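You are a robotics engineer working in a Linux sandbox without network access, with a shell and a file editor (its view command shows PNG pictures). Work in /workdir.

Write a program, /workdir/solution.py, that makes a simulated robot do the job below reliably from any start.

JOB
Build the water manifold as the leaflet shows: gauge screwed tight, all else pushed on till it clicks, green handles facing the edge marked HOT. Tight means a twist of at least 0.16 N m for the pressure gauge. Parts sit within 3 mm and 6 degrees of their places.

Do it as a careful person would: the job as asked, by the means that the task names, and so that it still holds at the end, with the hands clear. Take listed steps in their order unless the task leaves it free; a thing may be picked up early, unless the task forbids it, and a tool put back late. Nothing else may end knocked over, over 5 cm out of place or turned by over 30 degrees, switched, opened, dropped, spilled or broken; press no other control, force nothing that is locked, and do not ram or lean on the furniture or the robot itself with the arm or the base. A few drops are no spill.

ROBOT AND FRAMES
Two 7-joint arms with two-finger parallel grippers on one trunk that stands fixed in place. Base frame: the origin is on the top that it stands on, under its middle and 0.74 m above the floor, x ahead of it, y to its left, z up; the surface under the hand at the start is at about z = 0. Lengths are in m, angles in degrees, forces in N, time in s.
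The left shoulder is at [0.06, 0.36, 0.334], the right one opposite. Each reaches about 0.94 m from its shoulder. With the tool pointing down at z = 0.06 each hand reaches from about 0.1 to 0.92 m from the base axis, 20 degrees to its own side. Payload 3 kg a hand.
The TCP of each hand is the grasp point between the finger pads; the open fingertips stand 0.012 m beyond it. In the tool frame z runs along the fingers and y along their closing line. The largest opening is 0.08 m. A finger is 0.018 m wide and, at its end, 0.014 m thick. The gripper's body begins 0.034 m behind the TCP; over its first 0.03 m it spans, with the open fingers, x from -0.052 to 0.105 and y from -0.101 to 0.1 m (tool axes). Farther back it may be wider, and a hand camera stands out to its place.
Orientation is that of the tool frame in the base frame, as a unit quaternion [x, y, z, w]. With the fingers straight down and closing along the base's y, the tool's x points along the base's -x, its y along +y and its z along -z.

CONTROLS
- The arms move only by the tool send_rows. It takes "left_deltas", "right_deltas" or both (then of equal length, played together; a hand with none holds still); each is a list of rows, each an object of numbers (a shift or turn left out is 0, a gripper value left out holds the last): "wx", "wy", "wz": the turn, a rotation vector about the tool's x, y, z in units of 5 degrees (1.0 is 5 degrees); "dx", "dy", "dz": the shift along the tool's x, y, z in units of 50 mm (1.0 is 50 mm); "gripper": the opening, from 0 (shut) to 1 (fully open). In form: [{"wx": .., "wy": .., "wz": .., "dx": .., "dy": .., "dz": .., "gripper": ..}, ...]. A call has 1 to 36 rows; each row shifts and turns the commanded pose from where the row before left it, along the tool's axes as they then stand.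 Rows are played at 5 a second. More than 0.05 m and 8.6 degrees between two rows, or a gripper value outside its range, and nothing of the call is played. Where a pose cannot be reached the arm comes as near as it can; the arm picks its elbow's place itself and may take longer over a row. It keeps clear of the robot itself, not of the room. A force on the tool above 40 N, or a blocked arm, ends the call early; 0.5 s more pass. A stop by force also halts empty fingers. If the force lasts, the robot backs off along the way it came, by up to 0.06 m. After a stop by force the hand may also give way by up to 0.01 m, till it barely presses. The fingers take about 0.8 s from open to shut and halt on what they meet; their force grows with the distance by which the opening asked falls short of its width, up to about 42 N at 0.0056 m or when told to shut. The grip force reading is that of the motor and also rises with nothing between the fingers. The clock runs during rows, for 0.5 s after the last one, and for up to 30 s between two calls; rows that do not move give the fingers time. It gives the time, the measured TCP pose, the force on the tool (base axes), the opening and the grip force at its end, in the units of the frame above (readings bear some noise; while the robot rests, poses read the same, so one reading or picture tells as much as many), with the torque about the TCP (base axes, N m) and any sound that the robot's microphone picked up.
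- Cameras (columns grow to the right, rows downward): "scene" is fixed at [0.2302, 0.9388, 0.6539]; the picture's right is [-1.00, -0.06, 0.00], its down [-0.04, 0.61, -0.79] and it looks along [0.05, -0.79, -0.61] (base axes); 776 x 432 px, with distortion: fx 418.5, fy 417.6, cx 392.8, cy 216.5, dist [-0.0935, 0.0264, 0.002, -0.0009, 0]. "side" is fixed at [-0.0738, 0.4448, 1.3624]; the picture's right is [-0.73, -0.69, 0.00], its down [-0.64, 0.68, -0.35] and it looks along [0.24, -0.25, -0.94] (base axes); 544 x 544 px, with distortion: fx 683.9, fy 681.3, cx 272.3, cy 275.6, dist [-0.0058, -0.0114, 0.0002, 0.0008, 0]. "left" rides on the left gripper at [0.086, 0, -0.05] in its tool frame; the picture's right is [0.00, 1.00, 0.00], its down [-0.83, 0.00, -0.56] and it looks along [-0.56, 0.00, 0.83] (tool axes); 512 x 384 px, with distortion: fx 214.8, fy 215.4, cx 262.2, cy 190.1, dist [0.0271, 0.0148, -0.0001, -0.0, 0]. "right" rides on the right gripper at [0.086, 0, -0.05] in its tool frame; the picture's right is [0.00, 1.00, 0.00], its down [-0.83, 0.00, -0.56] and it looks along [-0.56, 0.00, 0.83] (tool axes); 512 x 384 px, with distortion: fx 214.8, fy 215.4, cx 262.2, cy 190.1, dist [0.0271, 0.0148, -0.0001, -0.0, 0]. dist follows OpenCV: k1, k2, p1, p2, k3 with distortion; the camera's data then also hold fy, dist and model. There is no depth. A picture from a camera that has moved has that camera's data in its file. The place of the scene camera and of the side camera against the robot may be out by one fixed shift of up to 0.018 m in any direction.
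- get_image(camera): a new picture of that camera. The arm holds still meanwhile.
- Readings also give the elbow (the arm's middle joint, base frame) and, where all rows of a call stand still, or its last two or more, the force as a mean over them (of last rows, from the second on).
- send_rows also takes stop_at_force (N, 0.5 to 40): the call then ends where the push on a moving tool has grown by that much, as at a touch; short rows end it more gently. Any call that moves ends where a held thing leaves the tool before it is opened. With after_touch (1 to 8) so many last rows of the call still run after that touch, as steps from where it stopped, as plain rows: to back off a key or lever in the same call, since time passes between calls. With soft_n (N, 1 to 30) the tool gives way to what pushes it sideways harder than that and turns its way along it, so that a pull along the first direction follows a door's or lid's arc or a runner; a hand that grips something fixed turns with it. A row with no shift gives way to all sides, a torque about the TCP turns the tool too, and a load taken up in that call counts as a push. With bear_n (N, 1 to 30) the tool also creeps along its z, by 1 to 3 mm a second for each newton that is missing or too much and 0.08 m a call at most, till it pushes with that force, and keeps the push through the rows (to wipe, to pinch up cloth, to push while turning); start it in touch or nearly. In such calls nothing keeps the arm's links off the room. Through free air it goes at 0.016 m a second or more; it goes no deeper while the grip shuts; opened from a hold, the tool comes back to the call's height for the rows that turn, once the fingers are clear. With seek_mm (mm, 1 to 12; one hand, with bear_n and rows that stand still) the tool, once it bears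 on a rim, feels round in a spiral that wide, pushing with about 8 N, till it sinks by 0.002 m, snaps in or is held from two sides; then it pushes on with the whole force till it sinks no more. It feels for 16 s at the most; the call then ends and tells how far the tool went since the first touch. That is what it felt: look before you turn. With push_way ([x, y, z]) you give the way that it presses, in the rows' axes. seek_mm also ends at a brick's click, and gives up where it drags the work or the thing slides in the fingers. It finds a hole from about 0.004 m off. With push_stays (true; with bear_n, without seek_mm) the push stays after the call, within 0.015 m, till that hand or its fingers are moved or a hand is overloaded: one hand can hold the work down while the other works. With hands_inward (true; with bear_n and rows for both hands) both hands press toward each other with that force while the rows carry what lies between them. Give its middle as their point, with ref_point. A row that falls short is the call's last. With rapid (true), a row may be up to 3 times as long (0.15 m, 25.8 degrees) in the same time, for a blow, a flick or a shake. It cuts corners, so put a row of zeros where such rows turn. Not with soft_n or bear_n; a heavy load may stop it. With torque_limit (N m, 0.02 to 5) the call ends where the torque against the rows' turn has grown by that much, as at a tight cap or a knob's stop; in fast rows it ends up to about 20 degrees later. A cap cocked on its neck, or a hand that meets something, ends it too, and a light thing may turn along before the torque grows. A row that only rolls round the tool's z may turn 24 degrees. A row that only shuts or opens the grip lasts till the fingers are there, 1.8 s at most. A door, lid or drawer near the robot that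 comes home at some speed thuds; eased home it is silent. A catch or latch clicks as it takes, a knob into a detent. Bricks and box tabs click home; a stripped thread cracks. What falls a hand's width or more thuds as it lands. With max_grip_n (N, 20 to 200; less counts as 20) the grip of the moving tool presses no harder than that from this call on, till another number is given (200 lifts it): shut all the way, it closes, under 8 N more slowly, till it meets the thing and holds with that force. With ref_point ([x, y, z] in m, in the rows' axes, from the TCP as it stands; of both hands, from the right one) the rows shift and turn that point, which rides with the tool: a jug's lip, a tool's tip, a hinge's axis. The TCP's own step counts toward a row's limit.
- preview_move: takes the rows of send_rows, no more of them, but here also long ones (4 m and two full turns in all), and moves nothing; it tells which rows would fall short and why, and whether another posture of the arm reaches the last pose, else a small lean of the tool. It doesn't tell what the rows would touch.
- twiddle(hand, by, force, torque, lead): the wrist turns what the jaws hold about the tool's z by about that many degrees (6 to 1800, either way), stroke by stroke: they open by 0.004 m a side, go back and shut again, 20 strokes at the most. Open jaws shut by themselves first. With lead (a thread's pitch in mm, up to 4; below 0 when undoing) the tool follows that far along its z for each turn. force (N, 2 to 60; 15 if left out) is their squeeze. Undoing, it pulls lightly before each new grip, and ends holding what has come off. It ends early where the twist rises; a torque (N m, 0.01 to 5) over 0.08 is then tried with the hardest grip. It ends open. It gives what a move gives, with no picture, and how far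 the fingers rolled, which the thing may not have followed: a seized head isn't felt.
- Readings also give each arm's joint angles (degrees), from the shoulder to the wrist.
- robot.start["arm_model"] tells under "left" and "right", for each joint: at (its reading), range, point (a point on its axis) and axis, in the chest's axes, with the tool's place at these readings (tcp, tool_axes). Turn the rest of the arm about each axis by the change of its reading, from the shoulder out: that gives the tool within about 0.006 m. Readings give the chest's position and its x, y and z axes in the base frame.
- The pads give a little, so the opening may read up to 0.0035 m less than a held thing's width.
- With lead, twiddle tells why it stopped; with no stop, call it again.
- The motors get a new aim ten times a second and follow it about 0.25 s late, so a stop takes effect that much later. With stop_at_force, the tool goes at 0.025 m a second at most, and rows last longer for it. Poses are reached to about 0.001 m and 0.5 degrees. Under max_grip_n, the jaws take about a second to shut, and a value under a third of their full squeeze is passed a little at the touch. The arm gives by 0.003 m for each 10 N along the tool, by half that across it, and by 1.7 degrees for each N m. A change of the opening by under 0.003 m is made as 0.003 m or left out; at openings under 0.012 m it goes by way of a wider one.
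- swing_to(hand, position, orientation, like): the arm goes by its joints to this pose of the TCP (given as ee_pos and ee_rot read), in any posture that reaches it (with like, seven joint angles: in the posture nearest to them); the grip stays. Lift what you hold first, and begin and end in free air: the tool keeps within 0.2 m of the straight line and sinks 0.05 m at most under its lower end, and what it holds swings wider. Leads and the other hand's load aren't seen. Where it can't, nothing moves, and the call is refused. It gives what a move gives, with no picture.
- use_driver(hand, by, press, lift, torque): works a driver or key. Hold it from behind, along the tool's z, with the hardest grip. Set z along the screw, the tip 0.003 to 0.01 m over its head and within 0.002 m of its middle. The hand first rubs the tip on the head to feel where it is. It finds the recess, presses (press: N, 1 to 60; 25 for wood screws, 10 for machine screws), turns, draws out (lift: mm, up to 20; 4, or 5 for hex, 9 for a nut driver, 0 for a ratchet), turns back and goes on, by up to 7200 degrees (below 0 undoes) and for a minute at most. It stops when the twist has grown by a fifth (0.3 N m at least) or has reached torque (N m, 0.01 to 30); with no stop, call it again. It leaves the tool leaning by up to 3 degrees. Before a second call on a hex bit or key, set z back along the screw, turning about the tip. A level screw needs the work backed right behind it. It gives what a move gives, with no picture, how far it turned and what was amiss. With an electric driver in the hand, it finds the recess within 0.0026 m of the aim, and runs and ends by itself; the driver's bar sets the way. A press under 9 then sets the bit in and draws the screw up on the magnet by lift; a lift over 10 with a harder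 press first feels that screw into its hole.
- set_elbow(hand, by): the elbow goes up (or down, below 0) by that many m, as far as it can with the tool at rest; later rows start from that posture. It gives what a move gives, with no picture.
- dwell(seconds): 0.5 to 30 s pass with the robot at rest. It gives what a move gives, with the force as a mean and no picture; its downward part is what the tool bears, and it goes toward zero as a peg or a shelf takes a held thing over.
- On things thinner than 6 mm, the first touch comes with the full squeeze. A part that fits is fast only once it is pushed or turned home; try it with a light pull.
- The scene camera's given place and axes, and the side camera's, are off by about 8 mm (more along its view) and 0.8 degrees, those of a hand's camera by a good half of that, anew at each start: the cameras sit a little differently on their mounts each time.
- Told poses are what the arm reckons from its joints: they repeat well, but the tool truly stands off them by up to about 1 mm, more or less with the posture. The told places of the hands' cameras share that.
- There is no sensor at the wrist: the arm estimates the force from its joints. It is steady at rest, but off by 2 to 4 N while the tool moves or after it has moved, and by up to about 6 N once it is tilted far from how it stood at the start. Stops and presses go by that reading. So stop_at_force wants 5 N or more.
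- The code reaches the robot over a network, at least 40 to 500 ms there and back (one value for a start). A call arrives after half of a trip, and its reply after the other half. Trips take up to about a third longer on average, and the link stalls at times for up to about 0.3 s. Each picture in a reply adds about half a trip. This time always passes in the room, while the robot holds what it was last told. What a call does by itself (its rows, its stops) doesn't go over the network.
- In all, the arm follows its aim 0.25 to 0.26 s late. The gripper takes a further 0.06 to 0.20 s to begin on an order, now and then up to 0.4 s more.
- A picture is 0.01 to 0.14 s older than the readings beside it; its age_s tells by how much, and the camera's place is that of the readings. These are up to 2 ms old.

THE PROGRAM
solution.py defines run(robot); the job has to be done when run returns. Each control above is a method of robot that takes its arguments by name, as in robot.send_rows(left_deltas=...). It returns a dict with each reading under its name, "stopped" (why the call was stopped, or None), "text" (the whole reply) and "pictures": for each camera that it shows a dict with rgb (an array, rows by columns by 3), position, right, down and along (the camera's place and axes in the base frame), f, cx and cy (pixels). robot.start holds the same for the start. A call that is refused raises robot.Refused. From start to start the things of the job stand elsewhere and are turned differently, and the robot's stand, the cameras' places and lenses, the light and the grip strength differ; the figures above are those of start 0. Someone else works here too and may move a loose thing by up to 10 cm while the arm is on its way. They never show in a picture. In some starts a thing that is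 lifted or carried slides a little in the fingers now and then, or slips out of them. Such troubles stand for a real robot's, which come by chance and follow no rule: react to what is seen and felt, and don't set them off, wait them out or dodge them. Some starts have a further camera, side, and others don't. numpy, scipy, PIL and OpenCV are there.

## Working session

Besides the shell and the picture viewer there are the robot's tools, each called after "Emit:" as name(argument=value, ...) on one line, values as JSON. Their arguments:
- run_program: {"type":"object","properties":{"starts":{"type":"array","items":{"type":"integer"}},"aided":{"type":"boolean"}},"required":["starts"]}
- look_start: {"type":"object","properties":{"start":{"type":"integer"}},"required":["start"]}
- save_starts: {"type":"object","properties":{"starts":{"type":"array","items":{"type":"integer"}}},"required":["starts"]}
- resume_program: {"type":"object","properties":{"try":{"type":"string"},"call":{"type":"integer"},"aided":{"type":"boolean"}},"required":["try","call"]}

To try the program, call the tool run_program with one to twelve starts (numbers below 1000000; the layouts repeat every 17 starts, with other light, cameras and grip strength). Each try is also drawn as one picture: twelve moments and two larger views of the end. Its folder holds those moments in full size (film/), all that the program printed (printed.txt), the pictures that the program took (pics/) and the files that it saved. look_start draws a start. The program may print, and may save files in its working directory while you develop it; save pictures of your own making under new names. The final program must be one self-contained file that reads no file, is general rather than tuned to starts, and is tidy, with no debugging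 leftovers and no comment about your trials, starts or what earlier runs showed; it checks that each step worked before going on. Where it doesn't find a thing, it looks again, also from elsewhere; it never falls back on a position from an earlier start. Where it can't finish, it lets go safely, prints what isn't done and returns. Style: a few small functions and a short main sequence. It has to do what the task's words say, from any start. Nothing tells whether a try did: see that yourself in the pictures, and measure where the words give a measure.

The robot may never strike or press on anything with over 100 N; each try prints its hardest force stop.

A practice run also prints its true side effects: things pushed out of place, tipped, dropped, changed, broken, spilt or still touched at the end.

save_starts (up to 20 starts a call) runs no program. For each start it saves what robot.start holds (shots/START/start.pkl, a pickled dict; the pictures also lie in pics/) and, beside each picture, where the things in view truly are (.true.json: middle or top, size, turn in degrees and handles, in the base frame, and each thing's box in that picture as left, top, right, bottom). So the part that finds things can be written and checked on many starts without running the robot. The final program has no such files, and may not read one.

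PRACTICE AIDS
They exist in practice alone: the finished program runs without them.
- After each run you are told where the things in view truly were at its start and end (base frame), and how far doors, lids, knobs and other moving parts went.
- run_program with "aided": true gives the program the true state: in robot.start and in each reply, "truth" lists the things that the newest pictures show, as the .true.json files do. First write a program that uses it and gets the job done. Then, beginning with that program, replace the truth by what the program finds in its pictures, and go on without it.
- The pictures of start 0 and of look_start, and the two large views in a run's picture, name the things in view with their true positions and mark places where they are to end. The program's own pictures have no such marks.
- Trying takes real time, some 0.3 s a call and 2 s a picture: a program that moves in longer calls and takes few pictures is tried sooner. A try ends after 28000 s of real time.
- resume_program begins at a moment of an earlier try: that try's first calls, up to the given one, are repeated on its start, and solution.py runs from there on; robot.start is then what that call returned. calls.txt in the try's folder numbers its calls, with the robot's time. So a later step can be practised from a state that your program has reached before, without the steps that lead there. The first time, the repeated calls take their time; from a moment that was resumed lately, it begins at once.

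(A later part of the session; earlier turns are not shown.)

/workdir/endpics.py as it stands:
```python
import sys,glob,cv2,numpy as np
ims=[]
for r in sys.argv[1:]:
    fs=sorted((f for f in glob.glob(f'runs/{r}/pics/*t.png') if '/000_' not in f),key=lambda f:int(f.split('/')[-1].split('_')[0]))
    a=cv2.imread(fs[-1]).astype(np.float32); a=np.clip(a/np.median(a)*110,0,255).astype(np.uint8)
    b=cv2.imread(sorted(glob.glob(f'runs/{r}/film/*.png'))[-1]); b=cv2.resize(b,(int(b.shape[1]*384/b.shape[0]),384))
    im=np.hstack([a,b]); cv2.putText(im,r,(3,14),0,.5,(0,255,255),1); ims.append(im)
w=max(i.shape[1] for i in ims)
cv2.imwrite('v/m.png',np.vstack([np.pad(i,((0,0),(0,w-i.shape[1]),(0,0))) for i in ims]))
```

Emit:
run_program(starts=[132,133,134,169,136,137,138,139,140,141,142,143])

```text
start 132: the program ran to its end; ended at 1837 s after 996 calls; force stops 0; side effects: none; picture: runs/054_start132/film.png
truly, at the start (base frame, m): copper hammer arrestor middle [0.235, -0.195, 0.053], turned -98.0 degrees; green-handled valve middle [0.144, -0.025, 0.03], turned -121.0 degrees; red pipe stub middle [0.23, 0.58, 0.05], turned -90.0 degrees; brass end stop middle [0.16, 0.459, 0.015], turned -124.0 degrees; green-handled valve middle [0.093, -0.085, 0.03], turned -89.0 degrees; red pipe stub middle [0.285, 0.53, 0.05], turned -90.0 degrees; green-handled valve middle [0.306, -0.055, 0.03], turned -69.0 degrees; red pipe stub middle [0.34, 0.58, 0.05], turned -90.0 degrees; brass end stop middle [0.284, 0.469, 0.015], turned -65.0 degrees; copper hammer arrestor middle [0.3, -0.195, 0.053], turned -98.0 degrees; green-handled valve middle [0.217, -0.066, 0.03], turned -116.0 degrees; blue pipe stub middle [0.23, 0.53, 0.05], turned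 -90.0 degrees; green-handled valve middle [0.477, 0.044, 0.03], turned -105.0 degrees; blue pipe stub middle [0.285, 0.58, 0.05], turned -90.0 degrees; green-handled valve middle [0.399, -0.096, 0.03], turned -99.0 degrees; blue pipe stub middle [0.34, 0.53, 0.05], turned -90.0 degrees
truly, at the end (base frame, m): copper hammer arrestor middle [0.267, 0.335, 0.113], turned -113.0 degrees; green-handled valve middle [0.357, 0.219, 0.09], turned -90.0 degrees; red pipe stub middle [0.267, 0.103, 0.15], turned -135.0 degrees; brass end stop middle [0.267, 0.045, 0.075], turned 3.0 degrees; green-handled valve middle [0.357, 0.161, 0.09], turned -89.0 degrees; red pipe stub middle [0.267, 0.161, 0.15], turned -120.0 degrees; green-handled valve middle [0.261, 0.161, 0.09], turned -91.0 degrees; red pipe stub middle [0.267, 0.278, 0.15], turned -130.0 degrees; brass end stop middle [0.363, 0.103, 0.075], turned 115.0 degrees; copper hammer arrestor middle [0.363, 0.335, 0.113], turned -98.0 degrees; green-handled valve middle [0.261, 0.103, 0.09], turned -89.0 degrees; blue pipe stub middle [0.362, 0.161, 0.15], turned -135.0 degrees; green-handled valve middle [0.261, 0.277, 0.09], turned -88.0 degrees; blue pipe stub middle [0.363, 0.219, 0.15], turned -150.0 degrees; green-handled valve middle [0.357, 0.277, 0.09], turned -88.0 degrees; blue pipe stub middle [0.363, 0.278, 0.15], turned -150.0 degrees
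Setback: the end stop slipped out of the left hand
Setback: the end stop slipped out of the left hand
Not done: nothing

start 133: the program ran to its end; ended at 1341 s after 673 calls; force stops 0; side effects: none; picture: runs/054_start133/film.png
truly, at the start (base frame, m): copper hammer arrestor middle [0.235, -0.195, 0.053], turned -98.0 degrees; green-handled valve middle [0.126, -0.035, 0.03], turned -72.0 degrees; red pipe stub middle [0.23, 0.58, 0.05], turned -90.0 degrees; brass end stop middle [0.145, 0.455, 0.015], turned -58.0 degrees; green-handled valve middle [0.191, -0.073, 0.03], turned -99.0 degrees; red pipe stub middle [0.285, 0.53, 0.05], turned -90.0 degrees; green-handled valve middle [0.291, -0.062, 0.03], turned -83.0 degrees; red pipe stub middle [0.34, 0.58, 0.05], turned -90.0 degrees; brass end stop middle [0.265, 0.451, 0.015], turned -77.0 degrees; copper hammer arrestor middle [0.3, -0.195, 0.053], turned -98.0 degrees; green-handled valve middle [0.282, -0.125, 0.03], turned -105.0 degrees; blue pipe stub middle [0.23, 0.53, 0.05], turned -90.0 degrees; green-handled valve middle [0.429, -0.086, 0.03], turned -122.0 degrees; blue pipe stub middle [0.285, 0.58, 0.05], turned -90.0 degrees; green-handled valve middle [0.45, -0.028, 0.03], turned -63.0 degrees; blue pipe stub middle [0.34, 0.53, 0.05], turned -90.0 degrees
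truly, at the end (base frame, m): copper hammer arrestor middle [0.267, 0.335, 0.113], turned -113.0 degrees; green-handled valve middle [0.261, 0.277, 0.09], turned -90.0 degrees; red pipe stub middle [0.267, 0.103, 0.15], turned -135.0 degrees; brass end stop middle [0.267, 0.219, 0.075], turned 49.0 degrees; green-handled valve middle [0.261, 0.161, 0.09], turned -93.0 degrees; red pipe stub middle [0.266, 0.161, 0.15], turned -120.0 degrees; green-handled valve middle [0.357, 0.219, 0.09], turned -90.0 degrees; red pipe stub middle [0.268, 0.277, 0.15], turned -120.0 degrees; brass end stop middle [0.267, 0.045, 0.075], turned -167.0 degrees; copper hammer arrestor middle [0.363, 0.335, 0.113], turned -98.0 degrees; green-handled valve middle [0.261, 0.103, 0.09], turned -89.0 degrees; blue pipe stub middle [0.363, 0.161, 0.15], turned -135.0 degrees; green-handled valve middle [0.357, 0.277, 0.09], turned -88.0 degrees; blue pipe stub middle [0.363, 0.219, 0.15], turned -150.0 degrees; green-handled valve middle [0.357, 0.161, 0.09], turned -91.0 degrees; blue pipe stub middle [0.364, 0.277, 0.15], turned -161.0 degrees
Not done: nothing

start 134: the program ran to its end; ended at 1648 s after 811 calls; force stops 0; side effects: none; picture: runs/054_start134/film.png
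truly, at the start (base frame, m): copper hammer arrestor middle [0.235, -0.195, 0.053], turned -98.0 degrees; green-handled valve middle [0.164, 0.002, 0.03], turned -85.0 degrees; red pipe stub middle [0.23, 0.58, 0.05], turned -90.0 degrees; brass end stop middle [0.17, 0.349, 0.015], turned -100.0 degrees; green-handled valve middle [0.223, -0.103, 0.03], turned -98.0 degrees; red pipe stub middle [0.285, 0.53, 0.05], turned -90.0 degrees; green-handled valve middle [0.265, -0.049, 0.03], turned -78.0 degrees; red pipe stub middle [0.34, 0.58, 0.05], turned -90.0 degrees; brass end stop middle [0.416, 0.477, 0.015], turned -66.0 degrees; copper hammer arrestor middle [0.3, -0.195, 0.053], turned -98.0 degrees; green-handled valve middle [0.172, -0.052, 0.03], turned -79.0 degrees; blue pipe stub middle [0.23, 0.53, 0.05], turned -90.0 degrees; green-handled valve middle [0.326, -0.072, 0.03], turned -95.0 degrees; blue pipe stub middle [0.285, 0.58, 0.05], turned -90.0 degrees; green-handled valve middle [0.369, -0.122, 0.03], turned -102.0 degrees; blue pipe stub middle [0.34, 0.53, 0.05], turned -90.0 degrees
truly, at the end (base frame, m): copper hammer arrestor middle [0.267, 0.335, 0.113], turned -113.0 degrees; green-handled valve middle [0.261, 0.277, 0.09], turned -91.0 degrees; red pipe stub middle [0.267, 0.103, 0.15], turned -135.0 degrees; brass end stop middle [0.267, 0.219, 0.075], turned 96.0 degrees; green-handled valve middle [0.261, 0.103, 0.09], turned -92.0 degrees; red pipe stub middle [0.268, 0.161, 0.15], turned -120.0 degrees; green-handled valve middle [0.357, 0.161, 0.09], turned -90.0 degrees; red pipe stub middle [0.267, 0.277, 0.15], turned -132.0 degrees; brass end stop middle [0.363, 0.103, 0.075], turned -36.0 degrees; copper hammer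 arrestor middle [0.363, 0.335, 0.113], turned -98.0 degrees; green-handled valve middle [0.261, 0.161, 0.09], turned -90.0 degrees; blue pipe stub middle [0.362, 0.161, 0.15], turned -135.0 degrees; green-handled valve middle [0.357, 0.219, 0.09], turned -90.0 degrees; blue pipe stub middle [0.363, 0.219, 0.15], turned -151.0 degrees; green-handled valve middle [0.357, 0.277, 0.09], turned -91.0 degrees; blue pipe stub middle [0.362, 0.277, 0.15], turned -120.0 degrees
Setback: the red stub does not go into its rack
Not done: nothing

start 169: the program ran to its end; ended at 1695 s after 902 calls; force stops 0; side effects: none; picture: runs/054_start169/film.png
truly, at the start (base frame, m): copper hammer arrestor middle [0.235, -0.195, 0.053], turned -98.0 degrees; green-handled valve middle [0.166, -0.006, 0.03], turned -98.0 degrees; red pipe stub middle [0.23, 0.58, 0.05], turned -90.0 degrees; brass end stop middle [0.169, 0.353, 0.015], turned -99.0 degrees; green-handled valve middle [0.149, -0.087, 0.03], turned -96.0 degrees; red pipe stub middle [0.285, 0.53, 0.05], turned -90.0 degrees; green-handled valve middle [0.218, -0.074, 0.03], turned -109.0 degrees; red pipe stub middle [0.34, 0.58, 0.05], turned -90.0 degrees; brass end stop middle [0.275, 0.45, 0.015], turned -48.0 degrees; copper hammer arrestor middle [0.3, -0.195, 0.053], turned -98.0 degrees; green-handled valve middle [0.286, -0.083, 0.03], turned -114.0 degrees; blue pipe stub middle [0.23, 0.53, 0.05], turned -90.0 degrees; green-handled valve middle [0.404, -0.054, 0.03], turned -94.0 degrees; blue pipe stub middle [0.285, 0.58, 0.05], turned -90.0 degrees; green-handled valve middle [0.401, -0.118, 0.03], turned -73.0 degrees; blue pipe stub middle [0.34, 0.53, 0.05], turned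 -90.0 degrees
truly, at the end (base frame, m): copper hammer arrestor middle [0.267, 0.335, 0.113], turned -114.0 degrees; green-handled valve middle [0.357, 0.219, 0.09], turned -89.0 degrees; red pipe stub middle [0.268, 0.103, 0.15], turned -135.0 degrees; brass end stop middle [0.267, 0.219, 0.075], turned 0.0 degrees; green-handled valve middle [0.261, 0.161, 0.09], turned -91.0 degrees; red pipe stub middle [0.268, 0.161, 0.15], turned -120.0 degrees; green-handled valve middle [0.261, 0.277, 0.09], turned -91.0 degrees; red pipe stub middle [0.268, 0.277, 0.15], turned -131.0 degrees; brass end stop middle [0.267, 0.045, 0.075], turned 177.0 degrees; copper hammer arrestor middle [0.363, 0.335, 0.113], turned -98.0 degrees; green-handled valve middle [0.261, 0.103, 0.09], turned -88.0 degrees; blue pipe stub middle [0.363, 0.161, 0.15], turned -135.0 degrees; green-handled valve middle [0.357, 0.161, 0.09], turned -90.0 degrees; blue pipe stub middle [0.363, 0.219, 0.15], turned -150.0 degrees; green-handled valve middle [0.358, 0.277, 0.09], turned -91.0 degrees; blue pipe stub middle [0.364, 0.277, 0.15], turned -120.0 degrees
Setback: the left hand met something
Setback: the red stub does not go into its rack
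Setback: the valve slipped out of the right hand
Not done: nothing

start 136: the program ran to its end; ended at 1122 s after 673 calls; force stops 0; side effects: none; picture: runs/054_start136/film.png
truly, at the start (base frame, m): copper hammer arrestor middle [0.235, -0.195, 0.053], turned -98.0 degrees; green-handled valve middle [0.144, -0.061, 0.03], turned -78.0 degrees; red pipe stub middle [0.23, 0.58, 0.05], turned -90.0 degrees; brass end stop middle [0.167, 0.455, 0.015], turned -112.0 degrees; green-handled valve middle [0.167, -0.128, 0.03], turned -65.0 degrees; red pipe stub middle [0.285, 0.53, 0.05], turned -90.0 degrees; green-handled valve middle [0.234, -0.092, 0.03], turned -103.0 degrees; red pipe stub middle [0.34, 0.58, 0.05], turned -90.0 degrees; brass end stop middle [0.266, 0.434, 0.015], turned -106.0 degrees; copper hammer arrestor middle [0.3, -0.195, 0.053], turned -98.0 degrees; green-handled valve middle [0.294, -0.106, 0.03], turned -69.0 degrees; blue pipe stub middle [0.23, 0.53, 0.05], turned -90.0 degrees; green-handled valve middle [0.302, -0.047, 0.03], turned -84.0 degrees; blue pipe stub middle [0.285, 0.58, 0.05], turned -90.0 degrees; green-handled valve middle [0.368, -0.067, 0.03], turned -73.0 degrees; blue pipe stub middle [0.34, 0.53, 0.05], turned -90.0 degrees
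truly, at the end (base frame, m): copper hammer arrestor middle [0.267, 0.335, 0.113], turned -128.0 degrees; green-handled valve middle [0.357, 0.277, 0.09], turned -90.0 degrees; red pipe stub middle [0.267, 0.104, 0.15], turned -135.0 degrees; brass end stop middle [0.267, 0.219, 0.075], turned 83.0 degrees; green-handled valve middle [0.261, 0.161, 0.09], turned -90.0 degrees; red pipe stub middle [0.268, 0.161, 0.15], turned -120.0 degrees; green-handled valve middle [0.357, 0.161, 0.09], turned -90.0 degrees; red pipe stub middle [0.267, 0.277, 0.15], turned -130.0 degrees; brass end stop middle [0.267, 0.045, 0.075], turned 134.0 degrees; copper hammer arrestor middle [0.363, 0.335, 0.113], turned -99.0 degrees; green-handled valve middle [0.261, 0.277, 0.09], turned -88.0 degrees; blue pipe stub middle [0.362, 0.161, 0.15], turned -135.0 degrees; green-handled valve middle [0.261, 0.103, 0.09], turned -91.0 degrees; blue pipe stub middle [0.363, 0.219, 0.15], turned -150.0 degrees; green-handled valve middle [0.357, 0.219, 0.09], turned -92.0 degrees; blue pipe stub middle [0.363, 0.278, 0.15], turned -150.0 degrees
Setback: the valve stands a little differently, and needs another grasp
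Not done: nothing

start 137: the program ran to its end; ended at 1104 s after 656 calls; force stops 0; side effects: none; picture: runs/054_start137/film.png
truly, at the start (base frame, m): copper hammer arrestor middle [0.235, -0.195, 0.053], turned -98.0 degrees; green-handled valve middle [0.132, -0.027, 0.03], turned -58.0 degrees; red pipe stub middle [0.23, 0.58, 0.05], turned -90.0 degrees; brass end stop middle [0.244, 0.461, 0.015], turned -90.0 degrees; green-handled valve middle [0.105, -0.108, 0.03], turned -62.0 degrees; red pipe stub middle [0.285, 0.53, 0.05], turned -90.0 degrees; green-handled valve middle [0.231, -0.053, 0.03], turned -95.0 degrees; red pipe stub middle [0.34, 0.58, 0.05], turned -90.0 degrees; brass end stop middle [0.303, 0.458, 0.015], turned -65.0 degrees; copper hammer arrestor middle [0.3, -0.195, 0.053], turned -98.0 degrees; green-handled valve middle [0.297, -0.062, 0.03], turned -70.0 degrees; blue pipe stub middle [0.23, 0.53, 0.05], turned -90.0 degrees; green-handled valve middle [0.477, -0.054, 0.03], turned -62.0 degrees; blue pipe stub middle [0.285, 0.58, 0.05], turned -90.0 degrees; green-handled valve middle [0.408, -0.115, 0.03], turned -72.0 degrees; blue pipe stub middle [0.34, 0.53, 0.05], turned -90.0 degrees
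truly, at the end (base frame, m): copper hammer arrestor middle [0.267, 0.335, 0.113], turned -113.0 degrees; green-handled valve middle [0.261, 0.277, 0.09], turned -91.0 degrees; red pipe stub middle [0.267, 0.103, 0.15], turned -135.0 degrees; brass end stop middle [0.267, 0.045, 0.075], turned 135.0 degrees; green-handled valve middle [0.261, 0.103, 0.09], turned -91.0 degrees; red pipe stub middle [0.267, 0.161, 0.15], turned -120.0 degrees; green-handled valve middle [0.261, 0.161, 0.09], turned -91.0 degrees; red pipe stub middle [0.267, 0.277, 0.15], turned -120.0 degrees; brass end stop middle [0.267, 0.219, 0.075], turned 70.0 degrees; copper hammer arrestor middle [0.363, 0.335, 0.113], turned -99.0 degrees; green-handled valve middle [0.357, 0.219, 0.09], turned -90.0 degrees; blue pipe stub middle [0.363, 0.161, 0.15], turned -135.0 degrees; green-handled valve middle [0.357, 0.161, 0.09], turned -90.0 degrees; blue pipe stub middle [0.363, 0.219, 0.15], turned -151.0 degrees; green-handled valve middle [0.357, 0.277, 0.09], turned -89.0 degrees; blue pipe stub middle [0.363, 0.277, 0.15], turned -150.0 degrees
Not done: nothing

start 138: the program ran to its end; ended at 1187 s after 687 calls; force stops 0; side effects: none; picture: runs/054_start138/film.png
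truly, at the start (base frame, m): copper hammer arrestor middle [0.235, -0.195, 0.053], turned -98.0 degrees; green-handled valve middle [0.088, 0.075, 0.03], turned -95.0 degrees; red pipe stub middle [0.23, 0.58, 0.05], turned -90.0 degrees; brass end stop middle [0.23, 0.439, 0.015], turned -130.0 degrees; green-handled valve middle [0.161, -0.044, 0.03], turned -71.0 degrees; red pipe stub middle [0.285, 0.53, 0.05], turned -90.0 degrees; green-handled valve middle [0.292, -0.049, 0.03], turned -71.0 degrees; red pipe stub middle [0.34, 0.58, 0.05], turned -90.0 degrees; brass end stop middle [0.31, 0.465, 0.015], turned -97.0 degrees; copper hammer arrestor middle [0.3, -0.195, 0.053], turned -98.0 degrees; green-handled valve middle [0.298, -0.12, 0.03], turned -89.0 degrees; blue pipe stub middle [0.23, 0.53, 0.05], turned -90.0 degrees; green-handled valve middle [0.385, -0.059, 0.03], turned -91.0 degrees; blue pipe stub middle [0.285, 0.58, 0.05], turned -90.0 degrees; green-handled valve middle [0.383, -0.114, 0.03], turned -99.0 degrees; blue pipe stub middle [0.34, 0.53, 0.05], turned -90.0 degrees
truly, at the end (base frame, m): copper hammer arrestor middle [0.267, 0.335, 0.113], turned -113.0 degrees; green-handled valve middle [0.261, 0.277, 0.09], turned -89.0 degrees; red pipe stub middle [0.266, 0.103, 0.15], turned -135.0 degrees; brass end stop middle [0.267, 0.045, 0.075], turned 139.0 degrees; green-handled valve middle [0.357, 0.277, 0.09], turned -91.0 degrees; red pipe stub middle [0.267, 0.161, 0.15], turned -120.0 degrees; green-handled valve middle [0.261, 0.103, 0.09], turned -91.0 degrees; red pipe stub middle [0.267, 0.277, 0.15], turned -120.0 degrees; brass end stop middle [0.267, 0.219, 0.075], turned 8.0 degrees; copper hammer arrestor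 middle [0.363, 0.335, 0.113], turned -98.0 degrees; green-handled valve middle [0.261, 0.161, 0.09], turned -91.0 degrees; blue pipe stub middle [0.363, 0.161, 0.15], turned -135.0 degrees; green-handled valve middle [0.357, 0.161, 0.09], turned -92.0 degrees; blue pipe stub middle [0.363, 0.219, 0.15], turned -151.0 degrees; green-handled valve middle [0.357, 0.219, 0.09], turned -88.0 degrees; blue pipe stub middle [0.363, 0.277, 0.15], turned -151.0 degrees
Not done: nothing

start 139: the program ran to its end; ended at 1221 s after 716 calls; force stops 0; side effects: none; picture: runs/054_start139/film.png
truly, at the start (base frame, m): copper hammer arrestor middle [0.235, -0.195, 0.053], turned -98.0 degrees; green-handled valve middle [0.12, -0.017, 0.03], turned -90.0 degrees; red pipe stub middle [0.23, 0.58, 0.05], turned -90.0 degrees; brass end stop middle [0.209, 0.446, 0.015], turned -64.0 degrees; green-handled valve middle [0.222, -0.116, 0.03], turned -102.0 degrees; red pipe stub middle [0.285, 0.53, 0.05], turned -90.0 degrees; green-handled valve middle [0.28, -0.053, 0.03], turned -90.0 degrees; red pipe stub middle [0.34, 0.58, 0.05], turned -90.0 degrees; brass end stop middle [0.298, 0.441, 0.015], turned -99.0 degrees; copper hammer arrestor middle [0.3, -0.195, 0.053], turned -98.0 degrees; green-handled valve middle [0.208, -0.047, 0.03], turned -125.0 degrees; blue pipe stub middle [0.23, 0.53, 0.05], turned -90.0 degrees; green-handled valve middle [0.485, -0.02, 0.03], turned -54.0 degrees; blue pipe stub middle [0.285, 0.58, 0.05], turned -90.0 degrees; green-handled valve middle [0.483, -0.095, 0.03], turned -128.0 degrees; blue pipe stub middle [0.34, 0.53, 0.05], turned -90.0 degrees
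truly, at the end (base frame, m): copper hammer arrestor middle [0.267, 0.335, 0.113], turned -113.0 degrees; green-handled valve middle [0.261, 0.277, 0.09], turned -89.0 degrees; red pipe stub middle [0.267, 0.161, 0.15], turned -120.0 degrees; brass end stop middle [0.267, 0.045, 0.075], turned 150.0 degrees; green-handled valve middle [0.261, 0.103, 0.09], turned -91.0 degrees; red pipe stub middle [0.267, 0.277, 0.15], turned -120.0 degrees; green-handled valve middle [0.261, 0.161, 0.09], turned -90.0 degrees; red pipe stub middle [0.267, 0.103, 0.15], turned -93.0 degrees; brass end stop middle [0.267, 0.219, 0.075], turned -159.0 degrees; copper hammer arrestor middle [0.363, 0.335, 0.113], turned -98.0 degrees; green-handled valve middle [0.357, 0.219, 0.09], turned -89.0 degrees; blue pipe stub middle [0.363, 0.161, 0.15], turned -135.0 degrees; green-handled valve middle [0.357, 0.161, 0.09], turned -89.0 degrees; blue pipe stub middle [0.363, 0.219, 0.15], turned -150.0 degrees; green-handled valve middle [0.357, 0.277, 0.09], turned -90.0 degrees; blue pipe stub middle [0.363, 0.277, 0.15], turned -120.0 degrees
Setback: the red stub slipped out of the left hand
Setback: the valve stands a little differently, and needs another grasp
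Not done: nothing

start 140: the program ran to its end; ended at 1265 s after 697 calls; force stops 0; side effects: none; picture: runs/054_start140/film.png
truly, at the start (base frame, m): copper hammer arrestor middle [0.235, -0.195, 0.053], turned -98.0 degrees; green-handled valve middle [0.145, 0.018, 0.03], turned -81.0 degrees; red pipe stub middle [0.23, 0.58, 0.05], turned -90.0 degrees; brass end stop middle [0.23, 0.459, 0.015], turned -110.0 degrees; green-handled valve middle [0.216, -0.117, 0.03], turned -88.0 degrees; red pipe stub middle [0.285, 0.53, 0.05], turned -90.0 degrees; green-handled valve middle [0.239, -0.07, 0.03], turned -103.0 degrees; red pipe stub middle [0.34, 0.58, 0.05], turned -90.0 degrees; brass end stop middle [0.295, 0.431, 0.015], turned -83.0 degrees; copper hammer arrestor middle [0.3, -0.195, 0.053], turned -98.0 degrees; green-handled valve middle [0.31, -0.133, 0.03], turned -86.0 degrees; blue pipe stub middle [0.23, 0.53, 0.05], turned -90.0 degrees; green-handled valve middle [0.403, -0.05, 0.03], turned -77.0 degrees; blue pipe stub middle [0.285, 0.58, 0.05], turned -90.0 degrees; green-handled valve middle [0.303, -0.063, 0.03], turned -68.0 degrees; blue pipe stub middle [0.34, 0.53, 0.05], turned -90.0 degrees
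truly, at the end (base frame, m): copper hammer arrestor middle [0.267, 0.335, 0.113], turned -113.0 degrees; green-handled valve middle [0.357, 0.161, 0.09], turned -90.0 degrees; red pipe stub middle [0.267, 0.104, 0.15], turned -135.0 degrees; brass end stop middle [0.267, 0.045, 0.075], turned 176.0 degrees; green-handled valve middle [0.261, 0.103, 0.09], turned -89.0 degrees; red pipe stub middle [0.267, 0.161, 0.15], turned -120.0 degrees; green-handled valve middle [0.261, 0.161, 0.09], turned -90.0 degrees; red pipe stub middle [0.266, 0.277, 0.15], turned -110.0 degrees; brass end stop middle [0.267, 0.219, 0.075], turned 179.0 degrees; copper hammer arrestor middle [0.363, 0.335, 0.113], turned -98.0 degrees; green-handled valve middle [0.261, 0.277, 0.09], turned -89.0 degrees; blue pipe stub middle [0.362, 0.161, 0.15], turned -135.0 degrees; green-handled valve middle [0.357, 0.277, 0.09], turned -90.0 degrees; blue pipe stub middle [0.362, 0.219, 0.15], turned -150.0 degrees; green-handled valve middle [0.357, 0.219, 0.09], turned -91.0 degrees; blue pipe stub middle [0.363, 0.278, 0.15], turned -150.0 degrees
Setback: the end stop is not where it was
Not done: nothing

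start 141: the program ran to its end; ended at 1212 s after 724 calls; force stops 0; side effects: none; picture: runs/054_start141/film.png
truly, at the start (base frame, m): copper hammer arrestor middle [0.235, -0.195, 0.053], turned -98.0 degrees; green-handled valve middle [0.113, -0.026, 0.03], turned -91.0 degrees; red pipe stub middle [0.23, 0.58, 0.05], turned -90.0 degrees; brass end stop middle [0.166, 0.399, 0.015], turned -109.0 degrees; green-handled valve middle [0.152, -0.094, 0.03], turned -103.0 degrees; red pipe stub middle [0.285, 0.53, 0.05], turned -90.0 degrees; green-handled valve middle [0.272, -0.063, 0.03], turned -81.0 degrees; red pipe stub middle [0.34, 0.58, 0.05], turned -90.0 degrees; brass end stop middle [0.295, 0.461, 0.015], turned -45.0 degrees; copper hammer arrestor middle [0.3, -0.195, 0.053], turned -98.0 degrees; green-handled valve middle [0.269, -0.131, 0.03], turned -95.0 degrees; blue pipe stub middle [0.23, 0.53, 0.05], turned -90.0 degrees; green-handled valve middle [0.383, -0.062, 0.03], turned -102.0 degrees; blue pipe stub middle [0.285, 0.58, 0.05], turned -90.0 degrees; green-handled valve middle [0.444, -0.121, 0.03], turned -94.0 degrees; blue pipe stub middle [0.34, 0.53, 0.05], turned -90.0 degrees
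truly, at the end (base frame, m): copper hammer arrestor middle [0.267, 0.335, 0.113], turned -114.0 degrees; green-handled valve middle [0.357, 0.161, 0.09], turned -90.0 degrees; red pipe stub middle [0.267, 0.103, 0.15], turned -135.0 degrees; brass end stop middle [0.267, 0.045, 0.075], turned 39.0 degrees; green-handled valve middle [0.357, 0.219, 0.09], turned -89.0 degrees; red pipe stub middle [0.267, 0.161, 0.15], turned -120.0 degrees; green-handled valve middle [0.261, 0.161, 0.09], turned -89.0 degrees; red pipe stub middle [0.266, 0.277, 0.15], turned -110.0 degrees; brass end stop middle [0.267, 0.219, 0.075], turned 75.0 degrees; copper hammer arrestor middle [0.363, 0.335, 0.113], turned -99.0 degrees; green-handled valve middle [0.261, 0.103, 0.09], turned -91.0 degrees; blue pipe stub middle [0.363, 0.161, 0.15], turned -135.0 degrees; green-handled valve middle [0.261, 0.277, 0.09], turned -89.0 degrees; blue pipe stub middle [0.363, 0.219, 0.15], turned -150.0 degrees; green-handled valve middle [0.358, 0.277, 0.09], turned -89.0 degrees; blue pipe stub middle [0.364, 0.276, 0.15], turned -135.0 degrees
Not done: nothing

start 142: the program ran to its end; ended at 1148 s after 662 calls; force stops 0; side effects: none; picture: runs/054_start142/film.png
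truly, at the start (base frame, m): copper hammer arrestor middle [0.235, -0.195, 0.053], turned -98.0 degrees; green-handled valve middle [0.099, 0.022, 0.03], turned -129.0 degrees; red pipe stub middle [0.23, 0.58, 0.05], turned -90.0 degrees; brass end stop middle [0.207, 0.459, 0.015], turned -119.0 degrees; green-handled valve middle [0.156, -0.124, 0.03], turned -117.0 degrees; red pipe stub middle [0.285, 0.53, 0.05], turned -90.0 degrees; green-handled valve middle [0.262, -0.048, 0.03], turned -77.0 degrees; red pipe stub middle [0.34, 0.58, 0.05], turned -90.0 degrees; brass end stop middle [0.261, 0.468, 0.015], turned -101.0 degrees; copper hammer arrestor middle [0.3, -0.195, 0.053], turned -98.0 degrees; green-handled valve middle [0.248, -0.135, 0.03], turned -100.0 degrees; blue pipe stub middle [0.23, 0.53, 0.05], turned -90.0 degrees; green-handled valve middle [0.347, -0.063, 0.03], turned -70.0 degrees; blue pipe stub middle [0.285, 0.58, 0.05], turned -90.0 degrees; green-handled valve middle [0.437, -0.086, 0.03], turned -69.0 degrees; blue pipe stub middle [0.34, 0.53, 0.05], turned -90.0 degrees
truly, at the end (base frame, m): copper hammer arrestor middle [0.267, 0.335, 0.113], turned -113.0 degrees; green-handled valve middle [0.261, 0.277, 0.09], turned -88.0 degrees; red pipe stub middle [0.268, 0.103, 0.15], turned -135.0 degrees; brass end stop middle [0.267, 0.219, 0.075], turned -7.0 degrees; green-handled valve middle [0.262, 0.161, 0.09], turned -93.0 degrees; red pipe stub middle [0.268, 0.161, 0.15], turned -120.0 degrees; green-handled valve middle [0.357, 0.161, 0.09], turned -90.0 degrees; red pipe stub middle [0.268, 0.277, 0.15], turned -110.0 degrees; brass end stop middle [0.267, 0.045, 0.075], turned 170.0 degrees; copper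 hammer arrestor middle [0.363, 0.335, 0.113], turned -98.0 degrees; green-handled valve middle [0.261, 0.103, 0.09], turned -91.0 degrees; blue pipe stub middle [0.364, 0.161, 0.15], turned -135.0 degrees; green-handled valve middle [0.357, 0.219, 0.09], turned -91.0 degrees; blue pipe stub middle [0.363, 0.218, 0.15], turned -150.0 degrees; green-handled valve middle [0.357, 0.277, 0.09], turned -91.0 degrees; blue pipe stub middle [0.364, 0.277, 0.15], turned -150.0 degrees
Not done: nothing

start 143: the program ran to its end; ended at 1395 s after 722 calls; force stops 0; side effects: none; picture: runs/054_start143/film.png
truly, at the start (base frame, m): copper hammer arrestor middle [0.235, -0.195, 0.053], turned -98.0 degrees; green-handled valve middle [0.096, 0.025, 0.03], turned -71.0 degrees; red pipe stub middle [0.23, 0.58, 0.05], turned -90.0 degrees; brass end stop middle [0.201, 0.446, 0.015], turned -130.0 degrees; green-handled valve middle [0.109, -0.105, 0.03], turned -117.0 degrees; red pipe stub middle [0.285, 0.53, 0.05], turned -90.0 degrees; green-handled valve middle [0.193, -0.052, 0.03], turned -121.0 degrees; red pipe stub middle [0.34, 0.58, 0.05], turned -90.0 degrees; brass end stop middle [0.26, 0.455, 0.015], turned -63.0 degrees; copper hammer arrestor middle [0.3, -0.195, 0.053], turned -98.0 degrees; green-handled valve middle [0.291, -0.059, 0.03], turned -77.0 degrees; blue pipe stub middle [0.23, 0.53, 0.05], turned -90.0 degrees; green-handled valve middle [0.392, -0.059, 0.03], turned -89.0 degrees; blue pipe stub middle [0.285, 0.58, 0.05], turned -90.0 degrees; green-handled valve middle [0.282, -0.12, 0.03], turned -68.0 degrees; blue pipe stub middle [0.34, 0.53, 0.05], turned -90.0 degrees
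truly, at the end (base frame, m): copper hammer arrestor middle [0.267, 0.335, 0.113], turned -113.0 degrees; green-handled valve middle [0.261, 0.277, 0.09], turned -91.0 degrees; red pipe stub middle [0.266, 0.103, 0.15], turned -135.0 degrees; brass end stop middle [0.267, 0.045, 0.075], turned 130.0 degrees; green-handled valve middle [0.357, 0.277, 0.09], turned -91.0 degrees; red pipe stub middle [0.268, 0.161, 0.15], turned -120.0 degrees; green-handled valve middle [0.357, 0.219, 0.09], turned -90.0 degrees; red pipe stub middle [0.267, 0.277, 0.15], turned -110.0 degrees; brass end stop middle [0.267, 0.219, 0.075], turned -91.0 degrees; copper hammer arrestor middle [0.363, 0.335, 0.113], turned -99.0 degrees; green-handled valve middle [0.261, 0.103, 0.09], turned -89.0 degrees; blue pipe stub middle [0.363, 0.161, 0.15], turned -135.0 degrees; green-handled valve middle [0.357, 0.161, 0.09], turned -90.0 degrees; blue pipe stub middle [0.363, 0.219, 0.15], turned -150.0 degrees; green-handled valve middle [0.261, 0.161, 0.09], turned -88.0 degrees; blue pipe stub middle [0.363, 0.277, 0.15], turned -150.0 degrees
Setback: the end stop is not where it was
Not done: nothing
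```

```bash
cd /workdir; R="054_start132 054_start133 054_start134 054_start169 054_start136 054_start137"; S="054_start138 054_start139 054_start140 054_start141 054_start142 054_start143"; (timeout 400 python endfit.py $R > o1.txt 2>&1 & timeout 400 python endfit.py $S > o2.txt 2>&1; wait); cat o1.txt o2.txt; cat endfit.py | head -40; python endpics.py $R; cp v/m.png v/m1.png; python endpics.py $S; cp v/m.png v/m2.png; grep -h -i twiddle runs/054_start132/calls.txt | cut -c1-250
```

```text
054_start132 gauge c6 [-0.3  0.8 -0. ] s0.60 n7 |  stop c5 [-0.3  0.5  1. ] s0.38 n7 |  stop h3 [-0.5 -0.3  1.1] s0.30 n14 |  stop h6 [-0.3  0.6  1.1] s0.33 n10 | twiddles 2
054_start133 gauge c6 [ 0.5 -0.1 -1.3] s0.52 n3 |  stop c5 [0.6 0.3 0.1] s0.38 n3 |  stop h3 [-0.5 -0.3  1.9] s0.31 n9 |  stop h6 [-0.2 -0.1  0.2] s0.31 n7 | twiddles 2
054_start134 gauge c6 [-0.1 -0.3 -1.1] s0.45 n2 |  stop c5 [-0.1  0.   1.3] s0.35 n3 |  stop h3 [-0.6 -0.4  0.7] s0.30 n9 |  stop h6 [-0.5  0.8  2.9] s0.32 n4 | twiddles 2
054_start169 gauge c6 [ 0.4  0.1 -1.2] s0.60 n4 |  stop c5 [-0.   0.1  1.1] s0.34 n4 |  stop h3 [-0.5  0.3  1. ] s0.32 n9 |  stop h6 [-0.2  0.8  1. ] s0.32 n7 | twiddles 2
054_start136 gauge c6 [-0.5 -1.2 -2.1] s0.56 n3 |  stop c5 [ 0.  -0.3 -0.9] s0.31 n4 |  stop h3 [-0.4  0.1  2.3] s0.30 n7 |  stop h6 [-0.   0.6  3.1] s0.31 n3 | twiddles 2
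054_start137 gauge c6 [ 0.2 -0.8 -1.4] s0.58 n2 |  stop c5 [-0.1 -0.7  0.6] s0.41 n3 |  stop h3 [-0.4 -0.4  1.5] s0.33 n11 |  stop h6 [-0.8 -0.1  0.6] s0.32 n6 | twiddles 2
054_start138 gauge c6 [ 0.3 -1.  -2.1] s0.53 n3 |  stop c5 [0.7 0.1 0.3] s0.36 n4 |  stop h3 [-0.4  0.   1.5] s0.29 n8 |  stop h6 [-0.1  1.8  4.3] s0.33 n5 | twiddles 2
054_start139 gauge c6 [ 0.4 -0.3 -1.4] s0.51 n3 |  stop c5 [-0.5  0.1  0.9] s0.36 n5 |  stop h3 [-0.1 -0.2  1.3] s0.33 n9 |  stop h6 [-0.3 -0.2  1.2] s0.31 n4 | twiddles 2
054_start140 gauge c6 [-0.1 -1.  -1.7] s0.59 n6 |  stop c5 [0.  0.2 1.1] s0.36 n5 |  stop h3 [-0.2 -0.4  1.6] s0.33 n10 |  stop h6 [-0.2  0.1  0.6] s0.34 n5 | twiddles 2
054_start141 gauge c6 [ 0.3 -0.8 -2. ] s0.60 n5 |  stop c5 [-0.2  0.9  1.5] s0.31 n5 |  stop h3 [-0.7 -0.4  1.1] s0.29 n11 |  stop h6 [-0.3 -0.   0.1] s0.32 n5 | twiddles 2
054_start142 gauge c6 [ 0.9 -1.  -2.3] s0.57 n2 |  stop c5 [ 0.8 -0.1 -0.4] s0.36 n5 |  stop h3 [-0.6 -0.1  1.9] s0.32 n10 |  stop h6 [-0.5 -0.3  0.3] s0.29 n7 | twiddles 2
054_start143 gauge c6 [ 0.2 -1.3 -2.2] s0.59 n1 |  stop c5 [-0.   0.1  1.4] s0.37 n3 |  stop h3 [-0.6 -0.1  2. ] s0.32 n8 |  stop h6 [-0.   0.4  0.9] s0.32 n4 | twiddles 2
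from ih5 import *
for r in sys.argv[1:]:
    d='runs/'+r;F=files(d)
    arms={h:types.SimpleNamespace(hand=h,mount_error=np.zeros(6),casts=[],load=None) for h in HANDS}
    for h in HANDS: arms[h].board=calibrate(arms[h],[shot(f,arms[h]) for f in F[:17] if hand_of(f)==h],level(A([.315,.19,0])),.002)
    P=[shot(f,arms['left'],.03) for f in F[-32:] if hand_of(f)=='left'];o=[]
    for pl in (Place(GAUGE,'cold',6,depth=.01),Place(STOP,'cold',5),Place(STOP,'hot',3),Place(STOP,'hot',6)):
        home=pl.frame(arms['left'].board);zs=np.arange(-6,20,.5)/1e3
        Q=[p for p in P if likeness(pl.kind,A([shifted(home,z*UP) for z in zs]),[p],.001).max()>.25 and norm(p.camera[:3,3]-home[:3,3])<.3]
        s=likeness(pl.kind,A([shifted(home,z*UP) for z in zs]),Q)
        fr,sc=refine(pl.kind,shifted(home,zs[s.argmax()]*UP),Q,level(home[:3,3]),[.001,.001,.001,0,0,0])
        o.append(f'{pl.kind.name[-5:]} {pl.bar[0]}{pl.number} {((fr[:3,3]-home[:3,3])*1e3).round(1)} s{sc:.2f} n{len(Q)}')
    print(r,' | '.join(o),'| twiddles',open(d+'/calls.txt').read().count('twiddle'),flush=True)
76 170.5 s twiddle
77 232.7 s twiddle
```

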